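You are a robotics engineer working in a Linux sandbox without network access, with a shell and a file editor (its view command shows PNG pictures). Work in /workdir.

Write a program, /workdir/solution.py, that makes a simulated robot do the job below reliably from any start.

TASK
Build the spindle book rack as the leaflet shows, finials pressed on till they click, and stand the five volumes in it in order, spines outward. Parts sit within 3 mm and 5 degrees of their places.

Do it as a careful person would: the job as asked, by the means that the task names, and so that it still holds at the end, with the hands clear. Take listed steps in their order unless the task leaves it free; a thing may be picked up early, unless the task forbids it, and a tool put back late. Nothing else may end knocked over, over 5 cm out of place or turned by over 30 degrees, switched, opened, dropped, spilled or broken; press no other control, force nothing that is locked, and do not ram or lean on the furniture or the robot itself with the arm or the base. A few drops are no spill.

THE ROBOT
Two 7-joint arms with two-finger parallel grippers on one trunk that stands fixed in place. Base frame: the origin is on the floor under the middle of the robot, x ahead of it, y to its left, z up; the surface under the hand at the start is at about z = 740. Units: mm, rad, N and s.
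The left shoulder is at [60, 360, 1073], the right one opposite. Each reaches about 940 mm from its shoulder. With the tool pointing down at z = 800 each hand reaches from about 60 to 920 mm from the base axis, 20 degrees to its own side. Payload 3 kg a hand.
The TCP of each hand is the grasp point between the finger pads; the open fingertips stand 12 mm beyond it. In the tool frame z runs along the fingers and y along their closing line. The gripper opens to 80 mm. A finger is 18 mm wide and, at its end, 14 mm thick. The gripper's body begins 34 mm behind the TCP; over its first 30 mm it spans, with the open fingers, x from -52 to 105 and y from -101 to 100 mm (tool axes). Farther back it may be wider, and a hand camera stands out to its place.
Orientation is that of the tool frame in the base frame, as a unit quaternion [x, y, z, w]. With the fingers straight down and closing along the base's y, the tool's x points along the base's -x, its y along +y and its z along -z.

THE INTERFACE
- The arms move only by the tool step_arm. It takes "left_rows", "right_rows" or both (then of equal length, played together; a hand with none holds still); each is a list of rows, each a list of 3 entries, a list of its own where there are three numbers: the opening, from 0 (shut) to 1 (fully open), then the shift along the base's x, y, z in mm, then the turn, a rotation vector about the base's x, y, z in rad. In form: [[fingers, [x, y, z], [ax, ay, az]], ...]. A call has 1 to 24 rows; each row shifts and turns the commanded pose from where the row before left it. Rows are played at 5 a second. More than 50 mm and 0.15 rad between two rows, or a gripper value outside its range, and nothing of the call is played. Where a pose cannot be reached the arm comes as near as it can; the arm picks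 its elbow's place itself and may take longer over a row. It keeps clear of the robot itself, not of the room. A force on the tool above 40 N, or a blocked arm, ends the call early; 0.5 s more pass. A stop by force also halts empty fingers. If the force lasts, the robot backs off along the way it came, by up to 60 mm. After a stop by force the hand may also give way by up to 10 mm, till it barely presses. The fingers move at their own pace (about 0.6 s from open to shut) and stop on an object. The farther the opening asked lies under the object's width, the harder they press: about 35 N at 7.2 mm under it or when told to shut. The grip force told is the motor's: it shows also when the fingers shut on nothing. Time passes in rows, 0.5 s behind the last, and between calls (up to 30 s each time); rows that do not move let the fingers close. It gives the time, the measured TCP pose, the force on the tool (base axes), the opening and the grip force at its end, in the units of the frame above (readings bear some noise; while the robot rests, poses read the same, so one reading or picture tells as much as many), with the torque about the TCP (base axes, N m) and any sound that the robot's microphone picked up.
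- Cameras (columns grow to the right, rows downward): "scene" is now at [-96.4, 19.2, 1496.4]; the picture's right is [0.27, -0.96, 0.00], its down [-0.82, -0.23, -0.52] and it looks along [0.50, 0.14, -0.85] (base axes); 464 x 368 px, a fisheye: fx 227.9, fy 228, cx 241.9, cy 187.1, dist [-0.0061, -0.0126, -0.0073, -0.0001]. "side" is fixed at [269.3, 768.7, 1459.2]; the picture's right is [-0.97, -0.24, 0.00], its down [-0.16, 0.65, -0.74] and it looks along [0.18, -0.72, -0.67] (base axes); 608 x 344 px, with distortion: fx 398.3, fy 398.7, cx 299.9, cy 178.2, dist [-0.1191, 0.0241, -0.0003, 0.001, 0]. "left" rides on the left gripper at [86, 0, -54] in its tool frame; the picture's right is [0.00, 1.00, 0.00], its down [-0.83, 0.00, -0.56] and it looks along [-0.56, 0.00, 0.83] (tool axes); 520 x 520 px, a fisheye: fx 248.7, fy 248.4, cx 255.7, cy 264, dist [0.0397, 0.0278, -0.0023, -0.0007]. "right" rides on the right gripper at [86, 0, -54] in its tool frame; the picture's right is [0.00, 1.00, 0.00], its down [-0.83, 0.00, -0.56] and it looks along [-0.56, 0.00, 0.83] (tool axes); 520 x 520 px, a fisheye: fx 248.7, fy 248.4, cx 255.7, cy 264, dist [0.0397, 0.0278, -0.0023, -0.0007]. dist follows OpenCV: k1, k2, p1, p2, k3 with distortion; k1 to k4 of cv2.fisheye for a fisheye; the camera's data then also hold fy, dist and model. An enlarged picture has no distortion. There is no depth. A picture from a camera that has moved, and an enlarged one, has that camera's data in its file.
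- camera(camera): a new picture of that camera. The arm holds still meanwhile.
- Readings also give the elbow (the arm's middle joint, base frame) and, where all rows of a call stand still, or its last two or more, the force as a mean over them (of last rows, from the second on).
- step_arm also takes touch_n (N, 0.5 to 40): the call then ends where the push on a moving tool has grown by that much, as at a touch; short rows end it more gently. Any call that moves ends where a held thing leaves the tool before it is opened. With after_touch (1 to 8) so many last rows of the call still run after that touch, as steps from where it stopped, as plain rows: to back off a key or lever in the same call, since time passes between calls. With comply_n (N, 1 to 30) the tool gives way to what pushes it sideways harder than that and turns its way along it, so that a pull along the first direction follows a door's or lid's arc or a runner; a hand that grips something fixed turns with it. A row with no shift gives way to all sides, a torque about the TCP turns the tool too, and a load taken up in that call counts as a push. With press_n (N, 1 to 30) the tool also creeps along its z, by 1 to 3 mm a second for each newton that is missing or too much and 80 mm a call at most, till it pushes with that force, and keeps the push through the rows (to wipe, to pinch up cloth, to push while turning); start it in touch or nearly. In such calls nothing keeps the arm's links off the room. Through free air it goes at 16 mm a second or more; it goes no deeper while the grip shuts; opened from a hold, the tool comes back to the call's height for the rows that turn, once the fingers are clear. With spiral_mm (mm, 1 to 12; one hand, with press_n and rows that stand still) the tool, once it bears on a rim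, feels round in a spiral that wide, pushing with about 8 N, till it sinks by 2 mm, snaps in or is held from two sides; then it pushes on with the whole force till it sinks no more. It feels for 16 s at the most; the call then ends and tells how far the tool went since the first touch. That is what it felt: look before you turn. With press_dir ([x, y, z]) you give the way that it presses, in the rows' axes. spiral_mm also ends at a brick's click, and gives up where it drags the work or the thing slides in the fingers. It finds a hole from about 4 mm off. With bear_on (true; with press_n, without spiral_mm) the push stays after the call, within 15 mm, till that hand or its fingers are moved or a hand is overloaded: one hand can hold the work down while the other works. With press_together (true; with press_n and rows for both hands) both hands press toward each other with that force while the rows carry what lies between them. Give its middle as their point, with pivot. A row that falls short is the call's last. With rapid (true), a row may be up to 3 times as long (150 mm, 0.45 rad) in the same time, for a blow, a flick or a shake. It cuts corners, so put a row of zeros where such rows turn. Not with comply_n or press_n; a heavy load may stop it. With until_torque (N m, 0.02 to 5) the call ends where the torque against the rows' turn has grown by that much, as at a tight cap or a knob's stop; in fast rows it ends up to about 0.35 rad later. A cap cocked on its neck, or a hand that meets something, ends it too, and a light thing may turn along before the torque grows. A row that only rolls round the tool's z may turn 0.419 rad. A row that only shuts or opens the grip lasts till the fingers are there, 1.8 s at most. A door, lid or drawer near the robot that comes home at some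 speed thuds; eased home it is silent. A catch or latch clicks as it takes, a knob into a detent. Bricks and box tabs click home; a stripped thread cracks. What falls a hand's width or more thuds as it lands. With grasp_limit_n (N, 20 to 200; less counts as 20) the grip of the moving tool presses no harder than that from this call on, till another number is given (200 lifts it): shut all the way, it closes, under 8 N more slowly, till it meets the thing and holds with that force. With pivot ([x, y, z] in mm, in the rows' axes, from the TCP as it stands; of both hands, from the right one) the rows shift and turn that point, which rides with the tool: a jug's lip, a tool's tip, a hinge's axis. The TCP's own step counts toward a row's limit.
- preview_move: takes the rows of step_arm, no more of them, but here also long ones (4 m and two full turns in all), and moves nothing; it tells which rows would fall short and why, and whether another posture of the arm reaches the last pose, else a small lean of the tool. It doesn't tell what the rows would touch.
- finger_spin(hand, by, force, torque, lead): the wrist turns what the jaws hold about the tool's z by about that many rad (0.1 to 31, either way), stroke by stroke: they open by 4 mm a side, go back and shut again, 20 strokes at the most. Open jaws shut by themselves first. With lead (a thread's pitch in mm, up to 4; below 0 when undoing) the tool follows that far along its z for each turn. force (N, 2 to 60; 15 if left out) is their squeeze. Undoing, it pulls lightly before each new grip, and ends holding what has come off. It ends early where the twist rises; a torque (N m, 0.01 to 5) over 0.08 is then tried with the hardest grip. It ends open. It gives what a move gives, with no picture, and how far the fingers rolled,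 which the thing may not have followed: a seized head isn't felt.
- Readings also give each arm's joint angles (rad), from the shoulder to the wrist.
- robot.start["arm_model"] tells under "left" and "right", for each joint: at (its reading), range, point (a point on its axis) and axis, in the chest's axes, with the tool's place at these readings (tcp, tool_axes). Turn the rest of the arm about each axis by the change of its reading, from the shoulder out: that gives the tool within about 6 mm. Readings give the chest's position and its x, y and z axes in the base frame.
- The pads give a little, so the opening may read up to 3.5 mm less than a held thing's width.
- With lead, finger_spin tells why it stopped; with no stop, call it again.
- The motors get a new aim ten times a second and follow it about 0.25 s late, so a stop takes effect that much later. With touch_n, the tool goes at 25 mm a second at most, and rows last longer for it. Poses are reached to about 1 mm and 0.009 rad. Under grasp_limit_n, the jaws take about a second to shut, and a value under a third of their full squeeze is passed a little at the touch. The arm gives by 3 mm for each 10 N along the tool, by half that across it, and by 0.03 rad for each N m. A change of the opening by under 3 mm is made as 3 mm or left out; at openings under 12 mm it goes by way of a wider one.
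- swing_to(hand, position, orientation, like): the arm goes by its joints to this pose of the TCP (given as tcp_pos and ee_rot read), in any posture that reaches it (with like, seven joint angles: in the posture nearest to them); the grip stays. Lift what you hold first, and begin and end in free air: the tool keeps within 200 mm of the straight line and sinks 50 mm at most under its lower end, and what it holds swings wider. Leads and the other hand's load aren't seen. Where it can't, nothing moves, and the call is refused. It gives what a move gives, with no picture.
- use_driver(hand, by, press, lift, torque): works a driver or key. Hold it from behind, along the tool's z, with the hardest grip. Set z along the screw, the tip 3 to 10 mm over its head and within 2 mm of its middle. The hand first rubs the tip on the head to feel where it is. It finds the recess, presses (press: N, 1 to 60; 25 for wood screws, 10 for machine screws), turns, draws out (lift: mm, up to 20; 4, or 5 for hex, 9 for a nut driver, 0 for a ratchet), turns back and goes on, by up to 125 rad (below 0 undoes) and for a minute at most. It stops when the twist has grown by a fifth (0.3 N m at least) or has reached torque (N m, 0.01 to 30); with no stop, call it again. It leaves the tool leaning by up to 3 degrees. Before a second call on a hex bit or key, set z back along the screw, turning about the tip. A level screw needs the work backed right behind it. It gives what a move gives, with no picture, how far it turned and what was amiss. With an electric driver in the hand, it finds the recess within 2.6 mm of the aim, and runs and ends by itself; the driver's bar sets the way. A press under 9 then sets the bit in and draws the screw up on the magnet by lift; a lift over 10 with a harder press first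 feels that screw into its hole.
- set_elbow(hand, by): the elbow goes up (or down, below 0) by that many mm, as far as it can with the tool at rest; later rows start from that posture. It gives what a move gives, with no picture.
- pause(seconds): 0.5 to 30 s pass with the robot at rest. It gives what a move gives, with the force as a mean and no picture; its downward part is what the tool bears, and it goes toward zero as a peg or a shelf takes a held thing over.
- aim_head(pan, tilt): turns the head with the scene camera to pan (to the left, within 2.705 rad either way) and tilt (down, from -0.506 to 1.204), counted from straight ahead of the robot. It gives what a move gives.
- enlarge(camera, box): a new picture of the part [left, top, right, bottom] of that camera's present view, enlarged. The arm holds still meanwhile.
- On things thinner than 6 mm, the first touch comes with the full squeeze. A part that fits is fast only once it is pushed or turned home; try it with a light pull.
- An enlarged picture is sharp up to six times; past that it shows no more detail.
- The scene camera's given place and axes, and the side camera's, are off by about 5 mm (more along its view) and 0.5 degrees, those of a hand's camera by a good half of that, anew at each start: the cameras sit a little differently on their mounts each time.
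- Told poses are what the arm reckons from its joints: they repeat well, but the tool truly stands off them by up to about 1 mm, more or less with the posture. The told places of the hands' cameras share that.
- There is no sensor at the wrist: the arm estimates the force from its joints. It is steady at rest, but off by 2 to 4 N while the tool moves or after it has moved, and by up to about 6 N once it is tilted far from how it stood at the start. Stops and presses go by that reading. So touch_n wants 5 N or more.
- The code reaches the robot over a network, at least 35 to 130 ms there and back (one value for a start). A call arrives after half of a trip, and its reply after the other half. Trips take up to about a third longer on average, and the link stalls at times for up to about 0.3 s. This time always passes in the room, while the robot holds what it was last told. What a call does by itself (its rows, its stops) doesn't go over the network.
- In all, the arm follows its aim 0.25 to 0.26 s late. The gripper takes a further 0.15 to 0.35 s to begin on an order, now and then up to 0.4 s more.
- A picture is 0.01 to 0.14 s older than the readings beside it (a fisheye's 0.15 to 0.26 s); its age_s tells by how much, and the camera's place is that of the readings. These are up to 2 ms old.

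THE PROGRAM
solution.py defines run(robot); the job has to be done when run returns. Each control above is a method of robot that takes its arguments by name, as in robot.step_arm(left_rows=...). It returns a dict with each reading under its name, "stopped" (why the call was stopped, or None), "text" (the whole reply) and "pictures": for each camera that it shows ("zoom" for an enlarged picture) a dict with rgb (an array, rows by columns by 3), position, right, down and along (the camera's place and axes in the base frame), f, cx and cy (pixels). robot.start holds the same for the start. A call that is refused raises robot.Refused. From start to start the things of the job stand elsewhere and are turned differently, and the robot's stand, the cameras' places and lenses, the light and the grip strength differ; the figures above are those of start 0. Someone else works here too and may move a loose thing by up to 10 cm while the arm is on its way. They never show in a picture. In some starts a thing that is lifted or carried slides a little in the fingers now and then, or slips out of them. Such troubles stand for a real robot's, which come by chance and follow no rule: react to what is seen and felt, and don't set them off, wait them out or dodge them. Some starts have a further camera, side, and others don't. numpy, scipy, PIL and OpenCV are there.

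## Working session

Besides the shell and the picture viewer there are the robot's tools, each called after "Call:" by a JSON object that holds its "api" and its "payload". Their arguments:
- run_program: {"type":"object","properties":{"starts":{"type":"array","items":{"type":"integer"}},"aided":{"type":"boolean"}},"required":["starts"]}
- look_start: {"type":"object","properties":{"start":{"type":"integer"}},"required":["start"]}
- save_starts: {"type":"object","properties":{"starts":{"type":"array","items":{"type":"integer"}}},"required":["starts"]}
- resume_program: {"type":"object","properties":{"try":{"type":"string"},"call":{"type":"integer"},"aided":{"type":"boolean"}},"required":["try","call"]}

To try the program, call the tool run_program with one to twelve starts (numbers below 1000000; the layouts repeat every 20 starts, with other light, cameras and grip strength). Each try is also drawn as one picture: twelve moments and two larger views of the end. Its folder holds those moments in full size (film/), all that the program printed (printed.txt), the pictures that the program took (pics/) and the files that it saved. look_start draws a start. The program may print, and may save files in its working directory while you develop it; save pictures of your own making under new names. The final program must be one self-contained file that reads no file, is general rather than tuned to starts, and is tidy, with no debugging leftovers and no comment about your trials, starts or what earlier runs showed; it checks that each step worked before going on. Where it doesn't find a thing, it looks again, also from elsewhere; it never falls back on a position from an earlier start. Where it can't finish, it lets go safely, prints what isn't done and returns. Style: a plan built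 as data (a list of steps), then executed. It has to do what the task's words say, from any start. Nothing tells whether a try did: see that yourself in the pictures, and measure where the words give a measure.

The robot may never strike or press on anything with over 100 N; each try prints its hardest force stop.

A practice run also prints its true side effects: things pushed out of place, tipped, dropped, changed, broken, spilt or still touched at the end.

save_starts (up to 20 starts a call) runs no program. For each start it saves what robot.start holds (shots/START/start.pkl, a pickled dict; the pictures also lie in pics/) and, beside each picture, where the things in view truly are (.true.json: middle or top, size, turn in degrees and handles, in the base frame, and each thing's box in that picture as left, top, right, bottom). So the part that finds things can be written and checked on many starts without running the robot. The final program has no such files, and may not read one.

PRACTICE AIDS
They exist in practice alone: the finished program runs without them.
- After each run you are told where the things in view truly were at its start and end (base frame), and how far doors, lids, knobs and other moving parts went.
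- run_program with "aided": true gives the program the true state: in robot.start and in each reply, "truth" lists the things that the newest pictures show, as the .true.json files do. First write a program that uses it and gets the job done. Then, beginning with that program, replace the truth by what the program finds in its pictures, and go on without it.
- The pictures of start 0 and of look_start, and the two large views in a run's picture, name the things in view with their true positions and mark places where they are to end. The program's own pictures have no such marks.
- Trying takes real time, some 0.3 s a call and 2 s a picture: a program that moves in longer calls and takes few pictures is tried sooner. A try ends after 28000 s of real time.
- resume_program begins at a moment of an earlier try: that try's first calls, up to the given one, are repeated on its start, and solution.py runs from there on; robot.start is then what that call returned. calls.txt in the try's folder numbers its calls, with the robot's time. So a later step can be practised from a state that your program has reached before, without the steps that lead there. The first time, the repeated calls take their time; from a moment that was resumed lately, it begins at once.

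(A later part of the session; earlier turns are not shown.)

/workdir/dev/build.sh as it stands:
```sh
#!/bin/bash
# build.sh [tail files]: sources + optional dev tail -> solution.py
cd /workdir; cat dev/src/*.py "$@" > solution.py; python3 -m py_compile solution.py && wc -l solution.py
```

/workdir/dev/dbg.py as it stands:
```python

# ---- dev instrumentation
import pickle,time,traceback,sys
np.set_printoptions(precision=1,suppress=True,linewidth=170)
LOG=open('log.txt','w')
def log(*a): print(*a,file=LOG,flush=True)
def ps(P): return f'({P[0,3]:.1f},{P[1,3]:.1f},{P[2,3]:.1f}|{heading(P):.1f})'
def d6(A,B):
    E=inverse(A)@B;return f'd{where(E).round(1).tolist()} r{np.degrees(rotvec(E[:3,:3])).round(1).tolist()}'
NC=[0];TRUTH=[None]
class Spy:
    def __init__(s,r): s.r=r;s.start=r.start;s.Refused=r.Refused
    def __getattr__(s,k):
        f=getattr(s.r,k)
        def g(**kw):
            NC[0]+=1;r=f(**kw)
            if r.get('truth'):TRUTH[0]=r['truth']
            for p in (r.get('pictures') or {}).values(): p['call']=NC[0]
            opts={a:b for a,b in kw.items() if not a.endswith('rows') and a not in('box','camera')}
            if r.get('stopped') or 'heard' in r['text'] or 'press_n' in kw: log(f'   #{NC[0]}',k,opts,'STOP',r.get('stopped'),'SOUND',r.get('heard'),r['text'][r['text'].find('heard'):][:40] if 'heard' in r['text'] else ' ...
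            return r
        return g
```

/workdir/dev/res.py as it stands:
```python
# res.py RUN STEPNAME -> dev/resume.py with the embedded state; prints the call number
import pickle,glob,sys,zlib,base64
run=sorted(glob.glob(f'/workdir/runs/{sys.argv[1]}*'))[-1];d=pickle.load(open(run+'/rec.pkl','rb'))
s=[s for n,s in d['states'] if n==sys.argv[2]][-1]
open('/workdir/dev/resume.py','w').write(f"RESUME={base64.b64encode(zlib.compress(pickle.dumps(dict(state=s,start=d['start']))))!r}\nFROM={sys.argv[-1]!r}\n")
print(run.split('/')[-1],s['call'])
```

```bash
cd /workdir && sed -n '158,661p' dev/src/60_job.py | head -c 29500
```

```text
    def recover(self, count):
        """Gets the hands clear after a trouble, and finds out how things stand."""
        world = self.world
        for hand in self.hands:
            hand.settle()
            if hand.dropped():
                hand.load.pose = hand.load_pose()
                world.lose(hand.load)
                hand.load = None
            if not hand.load and hand.opening == 0:
                hand.set_fingers(hand.gap + Grip.play)
            if hand.body().gaps(hand.pose, world.obstacles(hand.load))[0] < 10:
                hand.rise(LOOK_RISE)
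        if len(world.spots) and not any(hand.load for hand in self.hands):
            with contextlib.suppress(Trouble):
                self.travel(self.hands[0], self.hands[0].upright_at((*where(world.rack)[:2] - (70, 0), 1020)))
                self.watch_rack(self.hands[0])
            for thing in world.lost[::-1]:
                if world.missing(thing.part):
                    self.search(thing, 110 + 40 * (count % 3))
            if any(map(world.missing, KINDS)):
                self.look_round()
            world.lost = [thing for thing in world.lost if world.missing(thing.part)]

    def attempt(self, step, *arguments):
        """Does a step of the plan; after a trouble it takes stock and tries again, content with less and less room."""
        urgency = 0
        for hand in self.hands:
            hand.setbacks.clear()
        for count in range(TRIES):
            for hand in self.hands:
                hand.clearance = np.interp(urgency, (2, 6), (2, -1))
            try:
                if count:
                    self.recover(count - 1)
                return step(self, *arguments)
            except (Trouble, self.robot.Refused) as trouble:
                urgency += 3 if isinstance(trouble, Cramped) else 1
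                if count == TRIES - 1:
                    raise

    # ------------------------------------------------------------ taking and leaving

    def sight(self, hand, thing):
        """Measures a thing from close by."""
        shape, screens = thing.kind.shape, self.world.screens(thing)
        views = [hand.look(thing.boxes.grown(12).corners())]
        if shape is FINIAL and thing.pose[2, 2] < 0.7:
            self.confirm(thing, match_finial(thing.pose, views, screens))
        else:
            self.confirm(thing, match_resting(shape, levelled(shape, thing.pose), views, screens))

    def approach(self, thing, way, opening):
        """Brings the hand close over a thing, and gives the way's tool pose for where the thing is then seen."""
        hand, planned = way.hand, thing.pose
        hand.set_fingers(opening)
        if thing.kind.shape is LONG_RAIL:
            self.travel(hand, hand.framing(above(way.tool, 2 * LOOK_RISE), thing.boxes.corners()))
            self.sight(hand, thing)
            self.move(hand, above(way.tool, 2 * LOOK_RISE))
        else:
            self.travel(hand, above(way.tool, LOOK_RISE))
            self.sight(hand, thing)
        tool = thing.pose @ inverse(planned) @ way.tool
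        if distance(tool, way.tool) > 5 or angle(tool, way.tool) > 12:
            raise Trouble(f"the {thing.part} lies otherwise than it did")
        hand.line(above(tool, 25))
        return tool

    def grasp(self, thing, way):
        """Shuts the jaws on a thing where it stands."""
        hand, thing.pose = way.hand, way.target
        tool = self.approach(thing, way, way.grip.width + way.grip.play)
        if not hand.feel_to(tool, 8, 8, 4 - hand.clearance):
            hand.give_up(tool, f"the fingers met something on their way to the {thing.part}", 3)
        hand.width = way.grip.width
        hand.set_fingers(0)
        if not -3.5 < hand.gap - hand.width < 2:
            self.world.lose(thing)
            hand.give_up(tool, f"the jaws missed the {thing.part}", 3)

    def take(self, thing, way):
        hand = way.hand
        self.grasp(thing, way)
        miss = inverse(hand.pose) @ thing.pose @ way.grip.pose
        miss = frame(where(miss) * (1, 0, 1), spin(rotvec(miss[:3, :3]) * Y))  # the jaws square the rest
        hand.load, hand.held, hand.knocked = thing, miss @ inverse(way.grip.pose), False
        hand.source = Way(0.0, hand, tool=hand.pose, target=thing.pose)
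        if hand.line(above(hand.pose, 25), 8):
            raise Trouble(f"the {thing.part} did not come along")

    def let_go(self, hand):
        thing = hand.load
        thing.pose, hand.load = hand.load_pose(), None
        hand.set_fingers(hand.width + LEAVE_PLAY)
        hand.rise(max(LOOK_RISE, thing.boxes.corners()[:, 2].max() + 10 - fingers(hand.gap).lowest(hand.pose)))
        return thing

    def set_down(self, way):
        hand = way.hand
        self.travel(hand, shift(z=25) @ way.tool)
        hand.look()
        hand.line(shift(z=-1) @ way.target @ inverse(hand.held), 4, touch_n=6)
        thing = self.let_go(hand)
        thing.pose = way.target
        self.sight(hand, thing)

    def relocate(self, thing, take, leave):
        self.take(thing, take)
        self.set_down(leave)

    def empty_hands(self):
        for hand in self.hands:
            if hand.load:
                self.set_down(hand.source)

    # ------------------------------------------------------------ the rack

    def measure_rack(self, views, about=np.eye(4), enough=0.33):
        """Fits the rack to the views, most closely at the pose about in its own frame; gives whether it is there."""
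        world = self.world
        firm = [seat for seat in SEATS if seat not in VOLUME_SEATS]
        start = shift(z=TABLE - world.rack[2, 3]) @ world.rack @ about
        found = fit(world.rack_shape(firm).at(inverse(about)), start, views, (2, 2, 0.6, 0, 0, 0.8),
                    world.screens(BASE, *map(world.seated, firm)))
        if found.support > enough:
            world.move_rack(found.pose @ inverse(about))
        return found.support > enough

    def watch_rack(self, hand):
        """Looks whether the rack stands where it stood, and else for where it has gone."""
        world, before = self.world, self.world.rack
        views = [hand.look()]
        if not self.measure_rack(views, enough=SEEN):
            found = find_rack(world, views, around(before, 130))
            for dx, dy in ((-130, 0), (-40, 100), (-40, -100)):
                if found.support < (GLIMPSED if distance(found.pose, before) < 5 else SEEN):
                    views.append(self.look_from(hand, *where(before)[:2] + (dx, dy), 1080))
                    found = find_rack(world, views, around(before, 130))
            if found.support < GLIMPSED:
                raise Trouble("the rack is not to be seen")
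            if distance(found.pose, before) + angle(found.pose, before) > 6:
                world.move_rack(found.pose)
            self.measure_rack(views)
        return len(views) == 1 and distance(before, world.rack) < 5 and angle(before, world.rack) < 2

    def draw_rack(self, goal):
        world = self.world
        way = way_to_draw(world, self.hands, goal)
        if way.cost == np.inf:
            raise Cramped("there is no room for the fingers behind the base")
        hand, hook = way.hand, inverse(world.rack) @ way.tool
        hand.set_fingers(80)
        self.travel(hand, shift(z=100) @ way.tool)
        if not self.watch_rack(hand):
            raise Trouble("the rack is not where it was")
        self.move(hand, shift(z=25) @ world.rack @ hook)
        if not hand.feel_to(world.rack @ hook, 5, 8, 4):
            raise Trouble("the fingers met something behind the base")
        tools = rack_path(world.rack, shift(-HOOK_PLAY - 6) @ goal) @ hook
        hand.play(list(tools), touch_n=35)
        world.move_rack(shift(HOOK_PLAY + 5) @ flat(*where(hand.pose @ inverse(hook))[:2], TABLE, heading(goal)))
        hand.line(shift(HOOK_PLAY + 2) @ hand.pose)
        hand.rise(100)
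        self.watch_rack(hand)

    def push(self, thing, way):
        """Pushes a thing over the table with the fingers behind it."""
        hand, motion = way.hand, way.target @ inverse(thing.pose)
        tool = self.approach(thing, way, way.grip.width)
        if not hand.feel_to(tool, 3, 6, 2.5):
            hand.give_up(tool, f"the fingers did not get behind the {thing.part}", 3)
        start = hand.pose
        hand.line(motion @ start, 8, touch_n=15)
        thing.pose = shift(*where(hand.pose)[:2] - where(start)[:2]) @ thing.pose
        hand.rise(LOOK_RISE)
        self.sight(hand, thing)

    def roll(self, thing, way):
        """Rolls a rail onto its next face: a fingertip bears on its edge and follows it down as the foot slips back."""
        hand, edge, height = way.hand, inverse(thing.pose) @ way.target, way.target[2, 3] - TABLE
        tool = self.approach(thing, way, way.grip.width)
        if not hand.feel_to(tool, 3, 6, 2.5):
            hand.give_up(tool, f"the finger did not get onto the {thing.part}", 3)
        pivot = thing.pose @ edge @ shift(z=-height)
        arc = np.array([apply(pivot @ turn(Y, swing), (-ROLL_HOLD, 0, height)) for swing in (0, 0, *range(0, 71, 7))])
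        hand.play([shift(*point - arc[0] - 3 * Z) @ tool for point in arc], touch_n=20)
        thing.pose = pivot @ shift(-8) @ turn(Y, 90) @ inverse(pivot) @ thing.pose
        hand.rise(LOOK_RISE + 10)
        self.sight(hand, thing)

    def tip(self, thing):
        """Tips a divider in its holder away from one that has fallen against it; gives whether that was done."""
        way = way_to_tip(self.world, self.hands, thing)
        if way.cost == np.inf:
            return False
        hand, drag = way.hand, 76 * (way.target - thing.pose)[:2, 2]
        tool = self.approach(thing, way, 0)
        if not hand.feel_to(tool, 3, 6, 2.5):
            hand.give_up(tool, "the fingers did not get onto the divider", 3)
        hand.play([shift(*share * drag, -2.5) @ tool for share in (0, *np.linspace(0, 1, 7))], touch_n=20)
        hand.rise(LOOK_RISE)
        thing.pose = way.target
        find_leaning(self.world, self.views_of(thing.boxes.grown(12)), thing)
        return True

    def stir(self, thing):
        """When nothing else has helped, pushes a fallen thing some way, each time another, for it to lie otherwise."""
        standing = thing.boxes.corners()[:, 2].max() > TABLE + 60 and thing.pose[2, 2] > 0.9
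        if self.hands[0].clearance < 0 and not standing:
            way = way_to_push(self.world, self.hands, thing, anyhow=True)
            if way.cost < np.inf:
                way.hand.setbacks.append((way.tool, 12))
                self.push(thing, way)

    def right(self, thing):
        """Gets a rolled rail a face nearer to its foot; gives whether that was done."""
        if way_to_roll(self.world, self.hands, thing).cost == np.inf:
            take, leave = way_to_lay(self.world, self.hands, thing)
            if take.cost < np.inf:
                self.relocate(thing, take, leave)
        way = way_to_roll(self.world, self.hands, thing)
        if way.cost < np.inf:
            self.roll(thing, way)
        return way.cost < np.inf

    def put_within_reach(self, thing, later, seat):
        """Moves a thing such that, in the later world, it can be taken to this seat; gives whether that was done."""
        world = self.world
        if thing.rolled:
            return self.right(thing)
        if not world.lodged(thing) and not can_take(world, self.hands, thing):
            way = way_to_push(world, self.hands, thing)
            if way.cost < np.inf:
                self.push(thing, way)
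        take, leave = detour(world, later, self.hands, thing, seat)
        if take.cost < np.inf:
            self.relocate(thing, take, leave)
        return take.cost < np.inf

    def clear(self, goal):
        """Moves the loose parts that the rack will run into on its way to goal, or hide there."""
        world = self.world
        for thing in 2 * world.lying():
            seat = first_seat(world, thing)
            later = world.before(seat, goal, thing)
            in_path = BASE.boxes.gaps(rack_path(world.rack, goal), thing.boxes).min() < 10
            now, then = (take_costs(some, self.hands, thing, [thing.pose])[0] for some in (world, later))
            if in_path or then >= max(8, now + 2):
                self.put_within_reach(thing, later, seat)

    def make_room(self):
        """Sees to it that the hands will have room at every seat and every loose part."""
        self.empty_hands()
        self.examine_rails()
        for _ in range(4):
            goal = roomy_pose(self.world, self.hands)
            self.clear(goal)
            if distance(goal, self.world.rack) < 1:
                return
            self.draw_rack(goal)

    # ------------------------------------------------------------ fitting the parts

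    def fetch(self, seat):
        """Takes a part for this seat, first of all one that lies on the rack, and gives the hand that holds it."""
        world = self.world
        self.examine_rails()
        things = [thing for thing in world.loose(seat.part) if world.over_rack(thing)]
        if not things and not shortlist(lambda hand: ways_to_seat(world, hand, seat), self.hands):
            self.make_room()
        things = things or world.loose(seat.part)
        if not things:
            raise Trouble(f"no {seat.part} is to be seen")
        for _ in range(5):
            way, thing = min(((direct_way(world, self.hands, thing, seat), thing) for thing in things),
                             key=lambda pair: pair[0].cost + world.place_in_line(pair[1]))
            if way.cost < np.inf:
                self.take(thing, way)
                return way.hand
            if not (any(self.put_within_reach(thing, world, seat) for thing in things) or any(map(self.tip, things))):
                break
        rack = world.rack
        with contextlib.suppress(Cramped):
            if any(thing in world.lying() for thing in things):
                self.make_room()
        for thing in things if distance(rack, world.rack) < 5 else ():
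            self.stir(thing)
            if 0.1 < thing.pose[2, 2] < 0.99:  # what leans may have slid down since it was seen
                world.lose(thing)
        raise Cramped(f"the {seat.part} cannot be got at")

    def bring(self, hand, seat):
        """Carries the load to above its seat, and gives the way to let it down."""
        world, thing = self.world, hand.load
        for _ in range(3):
            way = cheapest(ways_to_seat(world, hand, seat, thing, [Grip(inverse(hand.held), hand.width)]))
            if way.cost == np.inf:
                self.empty_hands()
                raise Cramped(f"there is no room for the hand at the {seat.name}")
            way.target = inverse(world.rack) @ way.target
            height = max(CLEAR_HEIGHTS[seat in VOLUME_SEATS] - hand.body().lowest(way.tool), thing.kind.mouth + 25)
            self.travel(hand, shift(z=height) @ way.tool)
            if self.watch_rack(hand):
                return way
        raise Trouble("the rack does not stay in its place")

    def over(self, hand, way, height):
        """The tool's pose that holds the load that far over its seat."""
        return shift(z=height) @ self.world.rack @ way.target @ inverse(hand.held)

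    def misplacement(self, hand, way):
        """The load's pose, counted from its seat."""
        return inverse(self.world.rack @ way.target) @ hand.load_pose()

    def look_at_mouth(self, hand, way):
        kind = hand.load.kind
        return hand.look(kind.shape.boxes.grown(14).at(self.world.rack @ way.target @ shift(z=kind.mouth)).corners())

    def measure_pin(self, views, seat):
        """Shifts the rack to where the views show the pin of this finial's seat; gives whether they do."""
        world = self.world
        found = fit(PIN, world.rack @ seat.pose, views, (2.5, 2.5, 1, 0, 0, 0))
        if found.support > GLIMPSED:
            world.move_rack(found.pose @ inverse(seat.pose))
        return found.support > GLIMPSED

    def aim(self, hand, seat, way):
        """Brings the load squarely over the mouth of its seat."""
        world, mouth = self.world, hand.load.kind.mouth
        self.move(hand, self.over(hand, way, mouth + 16))
        sides = []
        if seat in RAIL_SEATS + FINIAL_SEATS:
            for aside in (-25, 25):
                pose = self.over(hand, way, mouth + 16) @ shift(y=aside)
                if hand.body().gaps(pose, world.obstacles(hand.load))[0] > 6:
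                    hand.line(pose)
                    sides.append(self.look_at_mouth(hand, way))
            hand.line(self.over(hand, way, mouth + 16))
        for height in (8, 5, 5):
            views = sides + [self.look_at_mouth(hand, way)]
            if not (self.measure_pin(views, seat) if seat in FINIAL_SEATS else self.measure_rack(views, seat.pose)):
                raise Trouble("the rack is not where it was")
            error = self.misplacement(hand, way)
            if height == 5 and length(error[:2, 3]) < 0.8 and angle(error, np.eye(4)) < 1.2:
                break
            hand.line(self.over(hand, way, mouth + height))

    def insert(self, hand, way):
        """Feels the load into its seat, and gives whether it went in. A rail may tip in the jaws instead. Once a short
        one is on both pins it is drawn outward and to the front, for the lap joint's shoulders to pass each other."""
        kind, outward = hand.load.kind, np.sign(way.target[0, 3])
        drawn = self.world.rack[:2, :2] @ (2 * outward, -2.3) * (kind.shape is SHORT_RAIL)
        for aside in [(0, 0)] + [far * side[:2] for far in (1.5, 3) for side in (X, -X, Y, -Y)]:
            target = shift(*aside) @ self.over(hand, way, 0)
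            hand.line(shift(z=kind.mouth + 2) @ target)
            heights = np.linspace(kind.mouth, way.release, 7)
            hand.play([shift(*drawn * (z < 11.5), z) @ target for z in heights], touch_n=14)
            if kind.shape in (LONG_RAIL, SHORT_RAIL):
                hand.knocked = True
                self.look_at_mouth(hand, way)
            error = self.misplacement(hand, way)
            highest = apply(error, [-56 * X, 56 * X])[:, 2].max()
            if highest < max(0.6 * kind.mouth, way.release + 3.5) and angle(error, np.eye(4)) < 3.5:
                return True
        return False

    def shelve(self, hand, way):
        """Feels a volume into its bay and lets it down, leaning it for the finger to get past the one to its left."""
        mouth = hand.load.kind.mouth
        for aside in (0, 2, -2, 4, -4):
            place = self.world.rack @ way.target @ shift(aside)
            hand.line(place @ shift(z=mouth + 2) @ inverse(hand.held))
            if not hand.line(place @ shift(z=26) @ inverse(hand.held), 4, touch_n=10):
                break
            hand.rise(5)
        else:
            return False
        for lean in (1, 2):
            tool = place @ shift(-0.4 * lean) @ turn(Y, lean) @ inverse(hand.held)
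            hand.line(shift(z=24) @ tool)
            hand.line(shift(z=0.5) @ tool, 4, touch_n=8)
            if hand.pose[2, 3] - tool[2, 3] < 5:
                break
        return True

    def push_on(self, hand, way):
        """Feels a finial onto its pin along the camera's line of sight, pushes it home and gives whether it went on."""
        mouth, target = hand.load.kind.mouth, self.over(hand, way, 0)
        sight = unit(np.cross(target[:3, 1], Z))
        for off in (0, 1.3, -1.3, 2.6, -2.6, 3.9, -3.9):
            tool = shift(*off * sight) @ target
            hand.line(shift(z=mouth + 3) @ tool)
            hand.line(tool, 2, touch_n=7)
            if hand.pose[2, 3] - target[2, 3] < 3.2:
                hand.line(shift(z=-11) @ tool, 1.5, touch_n=28)
                return True
            hand.rise(target[2, 3] + mouth + 3 - hand.pose[2, 3])
        return False

    def inspect(self, hand, seat):
        """The pose of the part in this seat, counted from its place; None if it is not seen there."""
        world, thing = self.world, self.world.seated(seat)
        view = hand.look(thing.kind.shape.boxes.grown(25).at(thing.pose).corners())
        self.measure_rack([view], seat.pose)
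        if seat in VOLUME_SEATS:
            found = fit(thing.kind.shape, thing.pose, [view], (1.5, 3, 1, 0.5, 1.5, 1), world.screens(thing))
        else:
            found = refit(thing.kind.shape, thing.pose, [view], (1.5, 3, 3, 3, 3, 1), [shift(z=z) for z in (0, 6, 12)],
                          world.screens(thing))
        return inverse(thing.pose) @ found.pose if found.support > GLIMPSED else None

    def place(self, seat):
        """Puts a part into this seat, and gives whether it plainly sits right. A lap joint hides that from view."""
        if any(hand.load and hand.load.part != seat.part for hand in self.hands):
            self.empty_hands()
        hand = next((hand for hand in self.hands if hand.load), None) or self.fetch(seat)
        clicks = hand.clicks
        lower = self.push_on if seat in FINIAL_SEATS else self.shelve if seat in VOLUME_SEATS else self.insert
        for _ in range(2):
            way = self.bring(hand, seat)
            self.aim(hand, seat, way)
            if lower(hand, way):
                break
            hand.rise(20)
        else:
            self.empty_hands()
            raise Trouble(f"the {seat.name} does not go in")
        thing = self.let_go(hand)
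        thing.seat, thing.pose = seat, self.world.rack @ seat.pose
        plain = hand.clicks > clicks if seat in FINIAL_SEATS else seat.part != "short rail"
        return plain and seat.holds(self.inspect(hand, seat))

    def press(self, seat):
        """Presses a part home with the shut fingers. Gives how much too high it is felt to sit, and how it is seen."""
        world, thing = self.world, self.world.seated(seat)
        way = way_to_press(world, self.hands, thing)
        if way.cost == np.inf:
            raise Cramped(f"there is no room to press on the {seat.name}")
        hand, tool = way.hand, inverse(world.rack) @ way.tool
        hand.set_fingers(0)
        self.travel(hand, shift(z=LOOK_RISE) @ way.tool)
        self.watch_rack(hand)
        self.move(hand, shift(z=LOOK_RISE) @ world.rack @ tool)
        self.inspect(hand, seat)
        tool = world.rack @ tool
        hand.line(shift(z=20) @ tool)
        hand.line(shift(z=-14) @ tool, 2, touch_n=32 if seat in FINIAL_SEATS else 12)
        felt = hand.pose[2, 3] - tool[2, 3]
        hand.line(shift(z=LOOK_RISE) @ tool)
        return felt, self.inspect(hand, seat)

    def install(self, seat):
        """Sees to it that this seat has its part, and that the part sits right."""
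        world = self.world
        if not world.seated(seat) and self.place(seat):
            return
        thing, (felt, seen) = world.seated(seat), self.press(seat)
        if -6 < felt < 2.8 and (seat not in VOLUME_SEATS or seen is None or seat.holds(seen)):
            return
        if felt <= -6 or seen is None:
            world.lose(thing)
            raise Trouble(f"the {seat.name} is not in its place")
        if seat not in FINIAL_SEATS or length(seen[:2, 3]) > 7:  # pulling at a finial on its pin would wreck the rack
            thing.seat, thing.pose, thing.examined = None, thing.pose @ seen, False
        raise Trouble(f"the {seat.name} does not sit right")

    def dig_out(self, thing):
        """Gets a thing that lies in the rack back onto the table, and first the fitted parts that are in the way.
        One that is due next and can be taken is left there."""
        world = self.world
        out = blockers(world, self.hands, thing)
        due = next(seat for seat in SEATS if not world.seated(seat))
        for part in out + [thing] if out or thing.part != due.part else ():
            self.empty_hands()
            seat, part.seat = part.seat or first_seat(world, part), None
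            if not self.put_within_reach(part, world.before(seat, world.rack, part), seat):
                self.stir(part)
                raise Cramped(f"the {part.part} cannot be got out of the rack")

    def build_up_to(self, seat):
        """Fills this seat, and before it those whose parts had to come out again."""
        world = self.world
        for thing in world.loose():
            if world.over_rack(thing) and not any(thing is hand.load for hand in self.hands):
                self.dig_out(thing)
        for due in SEATS[:SEATS.index(seat) + 1]:
            if due is seat or not world.seated(due):
                self.install(due)

    def withdraw(self):
        self.empty_hands()
        for hand in self.hands:
            self.park(hand)

    def abandon(self):
        """Puts any load back, or else down on what lies under it, and takes the hands away."""
        with contextlib.suppress(Trouble, self.robot.Refused):
            self.attempt(Job.withdraw)
        for hand in self.hands:
            with contextlib.suppress(Trouble, self.robot.Refused):
                if hand.load:
                    hand.line(shift(z=TABLE - hand.body().lowest(hand.pose)) @ hand.pose, 5, touch_n=6)
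                    self.let_go(hand)
```

```bash
cd /workdir && cat dev/src/70_run.py dev/src/50_world.py dev/src/45_hand.py
```

```text
# ---------------------------------------------------------------- the plan

PLAN = [
    ("find the parts", Job.survey),
    ("make room for the hands", Job.make_room),
    *[(f"fit {seat.name}", Job.build_up_to, seat) for seat in SEATS],
    ("take the hands away", Job.withdraw),
]


def run(robot):
    job = Job(robot)
    for done, (name, *step) in enumerate(PLAN):
        try:
            job.attempt(*step)
        except Exception as trouble:  # whatever it was, the hands let go safely
            job.abandon()
            print(f"Could not {name}: {trouble}.")
            print("Not done:", ", ".join(name for name, *_ in PLAN[done:]))
            return
    print("The rack is built and the five volumes stand in it.")
# ---------------------------------------------------------------- what is known of the table

@dataclass(eq=False)
class Thing:
    """A part, where it was last seen, and its seat once it is in the rack."""
    part: str
    pose: np.ndarray
    seat: Seat = None
    examined: bool = False  # whether it is known which way round it lies

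    @property
    def kind(self):
        return KINDS[self.part]

    @property
    def boxes(self):
        return self.kind.shape.boxes.at(self.pose)

    @property
    def rolled(self):
        """Whether it is a rail that lies on its side or on its back."""
        return any(self.kind.rolls) and self.pose[2, 2] < 0.5

    def stages(self):
        """Its kind's stages; a rolled rail has but one, on the face that it lies on."""
        if not self.rolled:
            return self.kind.stages
        rest = turn(X, 90 * round(np.arctan2(*self.pose[2, 1:3]) / (np.pi / 2))) @ shift(z=-7)
        _, width, height = np.ptp(self.kind.shape.boxes.at(rest).corners(), axis=0)
        rest = shift(z=height / 2) @ rest
        return [(rest, low_grips(rest, width, [(x, 0) for x in (0, -25, 25, -45, 45)], (0, 180), (0, -20, 20)))]


class World:
    def __init__(self):
        self.rack = None
        self.leaflet = None
        self.things = []
        self.lost = []  # things as they were last known, before they fell or were not found there
        self.holders = Shape(Boxes())
        self.places = {}  # where parts stand in each holder
        self.backdrop = Boxes()
        self.spots = np.zeros((0, 2))
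        self.brink = 0.0  # the x of the table's front edge

    def seated(self, seat):
        return next((thing for thing in self.things if thing.seat is seat), None)

    def loose(self, part=None):
        return [thing for thing in self.things if not thing.seat and part in (None, thing.part)]

    def lying(self):
        """The loose parts that lie on the table itself."""
        return [thing for thing in self.loose() if thing.kind.shape.boxes.lowest(thing.pose) < TABLE + 3]

    def lodged(self, thing):
        """Whether a thing sticks in a slot or a hole of a holder or of the base."""
        return thing.kind.shape.boxes.gaps(thing.pose, self.holders.boxes + BASE.boxes.at(self.rack))[0] < -3.5

    def place_in_line(self, thing):
        """A holder is emptied from the end nearest the rack, so that nothing is carried over parts that stand in it."""
        return distance(thing.pose, self.rack) / 30 if self.lodged(thing) else 0.0

    def over_rack(self, thing):
        return (np.abs(apply(inverse(self.rack), thing.boxes.middle())[:2]) < (124, 78)).all()

    def lose(self, thing):
        self.things.remove(thing)
        self.lost.append(thing)

    def add(self, part, pose):
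        """Takes note of a part that was found. If it looks alike both ways round, it is turned as it last was."""
        for lost in self.lost:
            if lost.part == part and not lost.kind.shape.turned:
                pose = min(pose, pose @ turn(Z, 180), key=lambda pose: angle(pose, lost.pose))
        seat = next((seat for seat in SEATS if seat.part == part and not self.seated(seat)), None)
        place = self.rack @ seat.pose
        sits = distance(pose, place) < 3 and min(angle(pose @ turned, place) for turned in KINDS[part].turns()) < 9
        self.things.append(Thing(part, place, seat) if sits else Thing(part, pose))

    def missing(self, part):
        return sum(seat.part == part for seat in SEATS) - sum(thing.part == part for thing in self.things)

    def move_rack(self, pose):
        self.rack = pose
        for thing in self.things:
            if thing.seat:
                thing.pose = pose @ thing.seat.pose

    def rack_shape(self, seats=SEATS):
        return Shape.joined([BASE] + [thing.kind.shape.at(thing.seat.pose)
                                      for thing in self.things if thing.seat in seats])

    def solids(self, which, but, rack):
        """The boxes or the cores of all that stands on the table, but for some things or the base."""
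        solids = [getattr(thing.kind.shape, which).at(thing.pose) for thing in self.things
                  if thing not in but and (rack or not thing.seat)]
        if rack and self.rack is not None and BASE not in but:
            solids.append(getattr(BASE, which).at(self.rack))
        return sum(solids, getattr(self.holders, which))

    def obstacles(self, *but, rack=True):
        return self.solids("boxes", but, rack) + self.backdrop

    def screens(self, *but, rack=True):
        return self.solids("cores", but, rack)

    def bears(self, boxes, poses):
        """For each pose, whether these boxes would lie well on the table top."""
        corners = (poses[:, :2, :3] @ boxes.corners()[::2].T + poses[:, :2, 3:]).swapaxes(1, 2)
        return KDTree(self.spots).query(corners)[0].max(-1) < 36

    def holds_up(self, boxes, match, slack):
        """Whether these boxes can lie as they were found: not in the table, touching something, and sunk into nothing
        but a slot or a hole. The more plainly they show, the less the last two count."""
        pose, height = match.pose, boxes.lowest(match.pose) - TABLE
        if height < -slack or self.screens().distances(apply(pose, boxes.middle())).min() == 0 and pose[2, 2] < 0.7:
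            return False
        slack += 45 * max(0.0, match.support - SEEN)
        gaps = boxes.gaps([pose, shift(z=8) @ pose, pose @ shift(z=14)], self.obstacles())
        return min(height, gaps[0]) < slack and (gaps.max() if pose[2, 2] > 0.3 else gaps[0]) > -slack

    def knows(self, kind, pose):
        """Whether a thing of this kind is already known to lie about like that."""
        middle = kind.shape.boxes.middle()
        return any(thing.kind is kind and length(apply(thing.pose, middle) - apply(pose, middle)) < 17
                   and thing.pose[:3, 2] @ pose[:3, 2] > 0.9 for thing in self.things)

    def without(self, things):
        world = copy.copy(self)
        world.things = [thing for thing in self.things if thing not in things]
        return world

    def before(self, seat, rack, spare=None):
        """The world as it will be when this seat's turn comes, with the rack at that pose and one thing spared."""
        world = copy.copy(self)
        world.things = [thing if thing is spare else copy.copy(thing) for thing in self.things]
        for earlier in SEATS[:SEATS.index(seat)]:
            free = [thing for thing in world.loose(earlier.part) if thing is not spare]
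            if free and not world.seated(earlier):
                free[0].seat = earlier
        world.move_rack(rack)
        return world


class Trouble(Exception):
    """A step did not go as planned."""


class Cramped(Trouble):
    """There is no room for a step."""


class Hand:
    """One arm with its gripper and camera."""

    def __init__(self, robot, name):
        self.robot, self.name = robot, name
        self.kinematics = Kinematics(robot.start["arm_model"][name], np.array(robot.start["chest position"]))
        self.side = self.kinematics.side
        self.home = pointing((160, 720 * self.side, 1020), 75 * self.side)
        self.other_arm = PARKED_ARM.at(flat(60, -360 * self.side, 0, -60 * self.side))
        self.read(robot.start)
        self.opening = min(self.gap, 80.0)
        self.lens = robot.start["pictures"][name]
        self.mount = inverse(self.pose) @ camera_pose(self.lens)  # the camera's pose in the tool's frame
        self.clicks = 0  # how many it has heard
        self.setbacks = []  # tool poses at which it came to grief, each with how much to shun it
        self.clearance = 2.0  # the least gap to other things that a plan may leave
        self.load = None  # the thing in the jaws
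        self.held = None  # its pose in the tool's frame
        self.knocked = False  # whether it has met something since it was taken
        self.width = 0.0  # of what the jaws were last shut on
        self.source = None  # the way back to where it was taken

    def read(self, reply):
        self.reply = reply
        self.pose = frame(reply[self.name + "_tcp_pos"], Rotation.from_quat(reply[self.name + "_ee_rot"]).as_matrix())
        self.gap = reply[self.name + "_finger_gap"]
        self.angles = np.array(reply[self.name + "_joint angles"])

    def rows(self, poses):
        """The rows that lead through these poses, counted from where the tool truly is."""
        return {self.name + "_rows": [
            [self.opening / 80, (where(b) - where(a)).tolist(), rotvec(b[:3, :3] @ a[:3, :3].T).tolist()]
            for a, b in zip([self.pose, *poses], poses)]}

    def reaches(self, *legs):
        """Whether the robot itself expects to get through these legs of poses."""
        every = sum(map(len, legs)) // (25 - len(legs)) + 1
        some = [pose for leg in legs for pose in leg[::-every][::-1]]
        return "fall short" not in self.robot.preview_move(**self.rows(some))["text"]

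    def play(self, poses, **options):
        """Goes through the poses, one a row. Gives the reason for a stop, if there was one."""
        start = self.pose
        for first in range(0, len(poses), 24):
            some = poses[first:first + 24]
            self.read(self.robot.step_arm(**self.rows(some), **options))
            self.clicks += any(sound in str(self.reply.get("heard")) for sound in ("snap", "click"))
            if self.dropped():
                raise Trouble(f"the {self.load.part} slipped out of the jaws")
            if self.reply["stopped"]:
                self.knocked = True
                return self.reply["stopped"]
            if "out of reach" in self.reply["text"] and distance(self.pose, some[-1]) + angle(self.pose, some[-1]) > 4:
                self.retrace([start, *poses[:first + len(some)]])
                self.give_up(poses[-1], f"the {self.name} arm does not reach that far")
        return None

    def retrace(self, poses):
        """Goes some way back along these poses, from the one at which the arm got stuck."""
        stuck = np.argmin([distance(self.pose, pose) + angle(self.pose, pose) for pose in poses])
        back = poses[max(stuck - 1, 0)::-1]
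        self.read(self.robot.step_arm(**self.rows((self.kinematics.between(self.pose, back[0]) + back[1:])[:24])))

    def give_up(self, pose, reason, cost=np.inf):
        self.setbacks.append((pose, cost))
        raise Trouble(reason)

    def line(self, goal, step=25.0, **options):
        return self.play(self.kinematics.between(self.pose, goal, step) + [goal], **options)

    def feel_to(self, goal, step, force, slack):
        """Goes toward goal until a touch, and gives whether it got within slack of it."""
        return not self.line(goal, step, touch_n=force) or distance(self.pose, goal) < slack

    def rise(self, by, step=15.0):
        return self.line(shift(z=by) @ self.pose, step)

    def set_fingers(self, opening, **options):
        self.opening = float(np.clip(opening, 0, 80))
        self.play([self.pose], **options)

    def settle(self):
        self.read(self.robot.pause(seconds=0.5))

    def posture(self):
        """The joint angles that the planning counts on for the present pose."""
        return self.kinematics.solve(self.pose)[0][0]

    def strays(self):
        return abs(self.angles - self.posture())[2] > 0.5

    def lift_elbow(self):
        self.read(self.robot.set_elbow(hand=self.name, by=400))

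    def swing_back(self):
        """Takes the posture that is counted on; meanwhile the tool leaves its place a little."""
        with contextlib.suppress(self.robot.Refused):
            self.read(self.robot.swing_to(hand=self.name, position=where(self.pose).tolist(),
                                          like=self.posture().tolist(), orientation=self.reply[self.name + "_ee_rot"]))

    def body(self):
        """The room that the hand takes, with its load, in the tool's frame."""
        body = PALM + fingers(max(self.gap, self.opening))
        return body + self.load.kind.shape.boxes.at(self.held) if self.load else body

    def upright_at(self, position):
        """A pose at or near this position that points down as steeply as the arm's reach allows."""
        poses = np.array([pointing(position + ahead * X, 0, tilt)
                          for ahead in (0, 40, -40, 80, -80, 160, -160) for tilt in (0, -10, -20, -30)])
        return poses[np.argmax(self.kinematics.solve(poses)[1] > 0.15)]

    def framing(self, pose, points):
        """The pose, drawn toward the camera's side as far as it takes for these points to show."""
        poses = [shift(*far * unit(pose[:3, 0] * (1, 1, 0))) @ pose for far in range(0, 81, 20)]
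        rows = [pixels(self.lens, apply(inverse(pose @ self.mount), points))[:, 1].min() for pose in poses]
        return poses[np.argmax(np.greater(rows, 20))]

    def look(self, points=None):
        """A new view, enlarged to these points if there are any. It also shows how the load sits."""
        self.settle()  # pictures lag
        if points is None:
            picture = self.robot.camera(camera=self.name)["pictures"][self.name]
        else:
            spots = pixels(self.lens, apply(inverse(self.pose @ self.mount), points))
            size = self.lens["rgb"].shape[1::-1]
            middle, half = (spots.max(0) + spots.min(0)) / 2, np.maximum(np.ptp(spots, axis=0) / 2, 40)
            low = np.clip(middle - half, 0, np.subtract(size, 80))
            box = [*low, *np.clip(middle + half, low + 80, size)]
            picture = self.robot.enlarge(camera=self.name, box=[float(v) for v in box])["pictures"]["zoom"]
        view = View(picture, self.pose, self.mount, (PALM[:1].grown(-1) + fingers(self.gap).grown(0.5)).at(self.pose))
        if self.load:
            self.measure_load(view)
            view.blinds += self.load.kind.shape.boxes.grown(1).at(self.load.pose)
        return view

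    def load_pose(self):
        return self.pose @ self.held

    def dropped(self):
        return self.load and self.gap < self.width / 2

    def measure_load(self, view):
        """Finds how the load sits in the jaws: it may have slid along them and turned about their closing line."""
        if self.load.kind.shape is FINIAL:
            self.measure_finial(view)
        else:
            self.measure_part(view)
        self.load.pose = self.load_pose()

    def measure_finial(self, view):
        ball = self.load_pose() @ BALL
        if view.enlarged and view.covers(apply(ball, [(0, -9, -9), (0, 9, -9)])).all():
            found = refit(FINIAL.at(inverse(BALL)), ball, [view], (3, 0.7, 2, 2.5, 6, 0),
                          [turn(Y, swing) for swing in (0, -15, 15)])
            change = inverse(ball) @ found.pose
            change[0, 3] *= abs(change[0, 3] - 1) > 3  # only its size tells how far it is from the camera, and not well
            if found.support > SEEN:
                self.held = self.held @ BALL @ change @ inverse(BALL)

    def measure_part(self, view):
        """Left to itself a part only slides straight down; it takes a knock to shift it otherwise or to turn it."""
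        down = unit(-self.pose[2, :3] * (1, 0, 1))
        slide = self.pose @ frame(rotation=np.array([np.cross(Y, down), Y, down]).T)
        held = inverse(slide) @ self.load_pose()
        starts = [shift(z=far) for far in (0, 6, 12, 18)] + [turn(Y, swing) for swing in (-6, 6) if self.knocked]
        spread = (1.5, 0.3, 2.5, 0, 2, 0) if self.knocked else (0, 0.3, 2.5, 0, 0, 0)
        found = refit(self.load.kind.shape.at(held), slide, [view], spread, starts)
        if found.support > GLIMPSED and abs(apply(inverse(slide), where(found.pose))[1]) < 1.5:
            self.held = inverse(self.pose) @ found.pose @ held
```

```bash
cd /workdir && python3 dev/res.py 072_start392 'back rail' && cat tmp/until.py && echo "UNTIL='left rail'" > /dev/null; cat dev/t_main.py dev/t_go.py; grep -n "Seat(" dev/src/25_parts.py
```

```text
072_start392 403
UNTIL='back left spindle'

# ---- dev main
import base64,zlib
def dump_state(job):
    W=job.world
    return dict(call=NC[0],rack=W.rack,leaflet=W.leaflet,things=[(t.part,t.pose,SEATS.index(t.seat) if t.seat else None) for t in W.things],spots=W.spots,
      holders=[(b.poses,b.halves) for b in (W.holders.boxes,W.holders.cores)],hedges=W.holders.edges,backdrop=(W.backdrop.poses,W.backdrop.halves),
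      hands=[dict(mount=h.mount,width=h.width,opening=h.opening,held=h.held,load=W.things.index(h.load) if h.load else None) for h in job.hands],
      extra={k:v for k,v in W.__dict__.items() if k not in('rack','leaflet','things','spots','holders','backdrop','lost')})
def slim(st):
    st={k:v for k,v in st.items() if k not in('text','truth')};st['pictures']={k:{**p,'rgb':np.zeros_like(p['rgb'])} for k,p in st['pictures'].items()};return st
def restore(job,s):
    W=job.world;W.rack=s['rack'];W.leaflet=s['leaflet'];W.spots=s['spots'];W.backdrop=Boxes(*s['backdrop']);W.__dict__.update(s['extra'])
    W.holders=Shape(Boxes(*s['holders'][0]),s['hedges'],cores=Boxes(*s['holders'][1]))
    W.things=[Thing(p,P,None if k is None else SEATS[k]) for p,P,k in s['things']]
    for h,d in zip(job.hands,s['hands']):
        h.width=d.get('width',0);h.mount,h.opening,h.held=d['mount'],d['opening'],d['held'];h.load=None if d['load'] is None else W.things[d['load']]
    NC[0]=s['call']
def short(a):
    if isinstance(a,(Hand,Seat)):return a.name
    if isinstance(a,Thing):return a.part+ps(a.pose)
    if isinstance(a,Way):
        if a.hand is None:return 'NOWAY'
        _,yaw,lean=a.hand.kinematics.split(a.tool);return f'Way[{a.hand.name} c{a.cost:.1f} {where(a.tool).round().tolist()} yaw{yaw:.0f} lean{np.degrees(lean).round().tolist()[:2]} rel{a.release}]'
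    if isinstance(a,np.ndarray) and a.shape==(4,4):return ps(a)
    if isinstance(a,Match):return f'M{ps(a.pose)} s{a.support:.2f}'
    if isinstance(a,(float,np.floating)):return f'{a:.2f}'
    if isinstance(a,(int,str,bool,np.bool_)) or a is None:return str(a)
    if isinstance(a,tuple):return '('+','.join(map(short,a))+')'
    if isinstance(a,list) and a and isinstance(a[0],Match):return ' '.join(short(m)+f't{np.degrees(np.arccos(m.pose[2,2])):.0f}' for m in a[:3])
    return '.'
DEPTH=[0];VS=[];FITS=[];STATES=[]
def trace(owner,name,after=None):
    f=getattr(owner,name) if owner else globals()[name]
    def g(*a,**k):
        log(' '*DEPTH[0]+f'#{NC[0]} {name}',*[short(x) for x in a if short(x)!='.']);DEPTH[0]+=1;t=time.process_time()
        try: r=f(*a,**k)
        except Trouble as e: log(' '*DEPTH[0]+f'!! {e}');raise
        finally: DEPTH[0]-=1
        t=time.process_time()-t
        if r is not None or after: log(' '*DEPTH[0]+f' ->',short(r),after(r,*a) if after else '',f'({t:.0f}s)' if t>3 and not owner else '')
        return r
    setattr(owner,name,g) if owner else globals().__setitem__(name,g)
def instrument():
    _look=Hand.look
    def look(self,points=None):
        v=_look(self,points);VS.append(dict(pic={**v.lens,'rgb':None},pose=v.pose,bp=v.blinds.poses,bh=v.blinds.halves,call=v.call,tool=v.tool,gap=self.gap,hand=self.name,png=cv2.imencode('.jpg',v.lens['rgb'],[1,97])[1].tobytes()));return v
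    Hand.look=look
    _play=Hand.play
    def play(self,poses,**o):
        a0=self.angles
        try:r=_play(self,poses,**o)
        except Trouble as e:
            if 'reach' in str(e):
                t=self.reply['text'];log(f'   #{NC[0]} UNREACHED',self.name,ps(self.pose),'->',ps(poses[-1]),'q0',[round(float(x),2) for x in a0],'q',[round(float(x),2) for x in self.angles],'plan',[round(float(x),2) for x in self.posture()],t[t.find('out of reach')-60:][:260].replace('\n',' '))
            raise
        if poses and not r and (distance(self.pose,poses[-1])>4 or angle(self.pose,poses[-1])>2.5) and not o:
            log(f'   #{NC[0]} OFF',self.name,d6(poses[-1],self.pose),'q',[round(float(x),2) for x in self.angles],'plan',[round(float(x),2) for x in self.kinematics.solve(poses[-1])[0][0]],self.reply['text'][:150].replace('\n',' '))
        return r
    Hand.play=play
    _re=Hand.reaches;LAST=[None]
    def reaches(self,*legs):
        every=sum(map(len,legs))//(25-len(legs))+1;some=poses=[p for l in legs for p in l[::-every][::-1]];t=self.robot.preview_move(**self.rows(some))['text']
        if 'fall short' in t and LAST[0]!=NC[0]-1:log(f'   #{NC[0]} SHORT',self.name,ps(self.pose),'->',ps(poses[-1]),'q',[round(float(x),2) for x in self.angles],'plan',[round(float(x),2) for x in self.posture()],len(some),t[:330].replace('\n',' '))
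        if 'fall short' in t:LAST[0]=NC[0]
        return 'fall short' not in t
    Hand.reaches=reaches
    def wrapq(n):
        f=getattr(Hand,n)
        def g(self):
            a=self.angles;P=self.pose;f(self);log(f'   #{NC[0]} {n}',self.name,ps(P),'q',a.round(1).tolist()[:3],'->',self.angles.round(1).tolist()[:3],'plan',self.posture().round(1).tolist()[:3],f'{distance(P,self.pose):.1f}')
        setattr(Hand,n,g)
    wrapq('lift_elbow');wrapq('swing_back')
    _vi=View.__init__
    def vi(self,*a):_vi(self,*a);self.call=NC[0]
    View.__init__=vi
    _fit=fit;_best=best
    def fit2(shape,pose,views,spread,screens=Boxes()):
        m=_fit(shape,pose,views,spread,screens);m.rec=(shape,pose,views,screens)
        if sys._getframe(1).f_code.co_name not in('<genexpr>','<listcomp>','measure_load','refit','match_fallen','match_resting','find_leaning'): note(m,sys._getframe(1).f_code.co_name)
        return m
    def best2(ms):
        m=_best(ms)
        if hasattr(m,'rec'):note(m,sys._getframe(1).f_code.co_name)
        return m
    def note(m,who):
        shape,pose,views,screens=m.rec
        if len(views)<3 or who in('measure_pin','measure_rack','search'): log(' '*DEPTH[0]+f'{who[-7:]} @{views[-1].call} s{m.support:.2f}',d6(pose,m.pose))
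        v=views[-1];e=moved(shape.outline(apply(inverse(m.pose),v.eye)),m.pose);e=e[v.covers(e[:,0])&~(v.blinds+screens).hide(e[:,0],v.eye)]
        FITS.append((v.call,who,m.support,v.project(e[:,0]).astype(np.float32),e[:,5].any(1)))
    _mr=match_resting
    def match_resting2(shape,pose,views,screens):
        m=_mr(shape,pose,views,screens);m.rec=(shape,pose,views,screens);note(m,'resting');return m
    globals()['match_resting']=match_resting2
    _mf=match_fallen
    def match_fallen2(shape,pose,views,screens,*a):
        m=_mf(shape,pose,views,screens,*a);m.rec=(shape,pose,views,screens);return m
    globals()['match_fallen']=match_fallen2
    _rf=refit
    def refit2(shape,pose,views,spread,starts,screens=Boxes()):
        m=_rf(shape,pose,views,spread,starts,screens)
        if sys._getframe(1).f_code.co_name not in('measure_part','measure_finial'):m.rec=(shape,pose,views,screens);note(m,'inspect')
        return m
    globals()['refit']=refit2
    globals()['fit']=fit2;globals()['best']=best2
    def tdiff(name,shape,P):
        c=(shape.boxes.at(P).corners().max(0)+shape.boxes.at(P).corners().min(0))/2
        ts=[t for t in TRUTH[0] or [] if t['name']==name]
        if not ts:return ''
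        t=min(ts,key=lambda t:length(t['centre']-c))
        return f"T{(t['centre']-c).round(1).tolist()} y{wrap(t['yaw']-heading(P),90):.0f} t{t['tilt']}"
    def after(owner,name,g):
        f=getattr(owner,name)
        def h(*a,**k):
            r=f(*a,**k);x=g(*a)
            if x:LOG.seek(LOG.tell()-1);log('',x)
            return r
        setattr(owner,name,h)
    _cc=calibrate_camera
    def cc(hand,rack,bv,fv):
        m0=hand.mount;r=_cc(hand,rack,bv,fv);o=[]
        for v in bv:
            v.set_mount(hand.mount);f=_fit(BASE,r.pose,[v],(2,2,.6,0,0,.8));o.append(f"{(where(f.pose)-where(r.pose)).round(1).tolist()}s{f.support:.2f}")
        log('CAL',hand.name,f's{r.support:.2f}',d6(np.eye(4),hand.mount@inverse(m0)),*o,tdiff('rack base',BASE,r.pose));return r
    globals()['calibrate_camera']=cc
    _ml=Hand.measure_load
    def ml(h,v):
        old=h.held;_ml(h,v);shape=h.load.kind.shape
        m=_fit(shape,h.load_pose(),[v],(.01,)*6);m.rec=(shape,h.pose@old,[v],Boxes());note(m,'load')
    Hand.measure_load=ml
    after(Hand,'measure_load',lambda h,*a:tdiff(h.load.part,h.load.kind.shape,h.load_pose()))
    after(Job,'measure_rack',lambda j,*a:tdiff('rack base',BASE,j.world.rack))
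    after(Job,'inspect',lambda j,h,seat:tdiff(seat.part,KINDS[seat.part].shape,j.world.rack@seat.pose))
    for n in TRACED:
        if hasattr(Job,n):trace(Job,n,(lambda r,job,hand,*a:f'F{hand.reply[hand.name+"_contact_force"]} gap{hand.gap}') if n in('insert','shelve','push_on') else (lambda r,job,th,way,*a:f'gap{way.hand.gap}') if n=='grasp' else None)
        elif n in globals():trace(None,n)
TRACED='press shelve set_down push_on survey draw_rack make_room install relocate grasp bring aim insert inspect watch_rack roomy_pose detour press_home recover search find_fallen look_round check slide push roll right dig_out tip stir'.split()
def begin(robot):
    instrument();spy=Spy(robot);R=globals().get('RESUME')
    if R:
        R=pickle.loads(zlib.decompress(base64.b64decode(R)));now=spy.start;spy.start=R['start']
    job=Job(spy)
    if R:
        restore(job,R['state'])
        for h in job.hands:h.read(now)
    return job
def mark(job,name):
    if job.world.rack is not None: STATES.append((name,dump_state(job)))
def finish(job):
    mark(job,'end')
    vs=VS
    pickle.dump(dict(views=vs,fits=FITS,states=STATES,start=slim(job.robot.start)),open('rec.pkl','wb'))
def verdict(job):
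    T=job.robot.camera(camera='scene').get('truth') or [];b=[t for t in T if t['name']=='rack base']
    if not b:return
    B=flat(*b[0]['centre'][:2],TABLE,heading(job.world.rack)+wrap(b[0]['yaw']-heading(job.world.rack),180));out=[]
    for s in SEATS:
        c=apply(B@s.pose,KINDS[s.part].shape.boxes.middle())+(B[:3,1]*-.4 if s in VOLUME_SEATS else 0);ts=[t for t in T if t['name']==s.part]
        if ts:
            t=min(ts,key=lambda t:length(t['centre']-c));e=length(t['centre']-c)
            log('FINAL',s.name,(B[:3,:3].T@(t['centre']-c)).round(1).tolist(),t['tilt'])
            if e>2.8 or t['tilt']>2:out.append(f"{s.name}:{(B[:3,:3].T@(t['centre']-c)).round(1).tolist()}t{t['tilt']}")
    import resource
    print('off:',*out[:4],len(out),'clicks',sum(h.clicks for h in job.hands),resource.getrusage(0).ru_maxrss//1024,'MB')

def run(robot):
    job=begin(robot);t=time.time()
    steps=[('survey',Job.survey),('room',Job.make_room)]+[(s.name,Job.build_up_to,s) for s in SEATS]+[('withdraw',Job.withdraw)]
    try:
        for name,*f in steps:
            if name==globals().get('UNTIL'):break
            if globals().get('FROM') and name!=FROM and not STATES: continue
            mark(job,name);job.attempt(*f)
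    except Exception: log(traceback.format_exc());print(name,traceback.format_exc().split('\n')[-2][-70:]);log('ABANDON');job.abandon()
    finish(job);verdict(job)
228:DIVIDER_SEATS = [Seat(f"divider {k + 1}", "divider", shift(*slot, 18)) for k, slot in enumerate(SLOTS)]
229:SPINDLE_SEATS = [Seat(f"{corner} spindle", "spindle", shift(*post, 20)) for corner, post in zip(CORNERS, POSTS)]
230:RAIL_SEATS = [Seat("back rail", "long rail", shift(0, 56, 92)),
231:              Seat("left rail", "short rail", flat(-101.5, 0, 92, 90)),
232:              Seat("right rail", "short rail", flat(101.5, 0, 92, 90))]
233:FINIAL_SEATS = [Seat(f"{corner} finial", "finial", shift(*post, 106)) for corner, post in zip(CORNERS, POSTS)]
234:VOLUME_SEATS = [Seat(f"volume {k + 1}", colour + " volume", shift(39.2 * (k - 2), -7.6, 34))
```

```bash
cd /workdir && python3 dev/res.py 072_start392 'back rail' && echo "UNTIL='front left finial'" > tmp/until.py && grep -n "^CORNERS" dev/src/*.py && dev/build.sh dev/dbg.py dev/t_main.py dev/resume.py tmp/until.py dev/t_go.py
```

```text
072_start392 403
dev/src/25_parts.py:227:CORNERS = ["back left", "back right", "front left", "front right"]
2699 solution.py
```

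```bash
cd /workdir && echo "UNTIL='back left finial'" > tmp/until.py && dev/build.sh dev/dbg.py dev/t_main.py dev/resume.py tmp/until.py dev/t_go.py
```

```text
2699 solution.py
```

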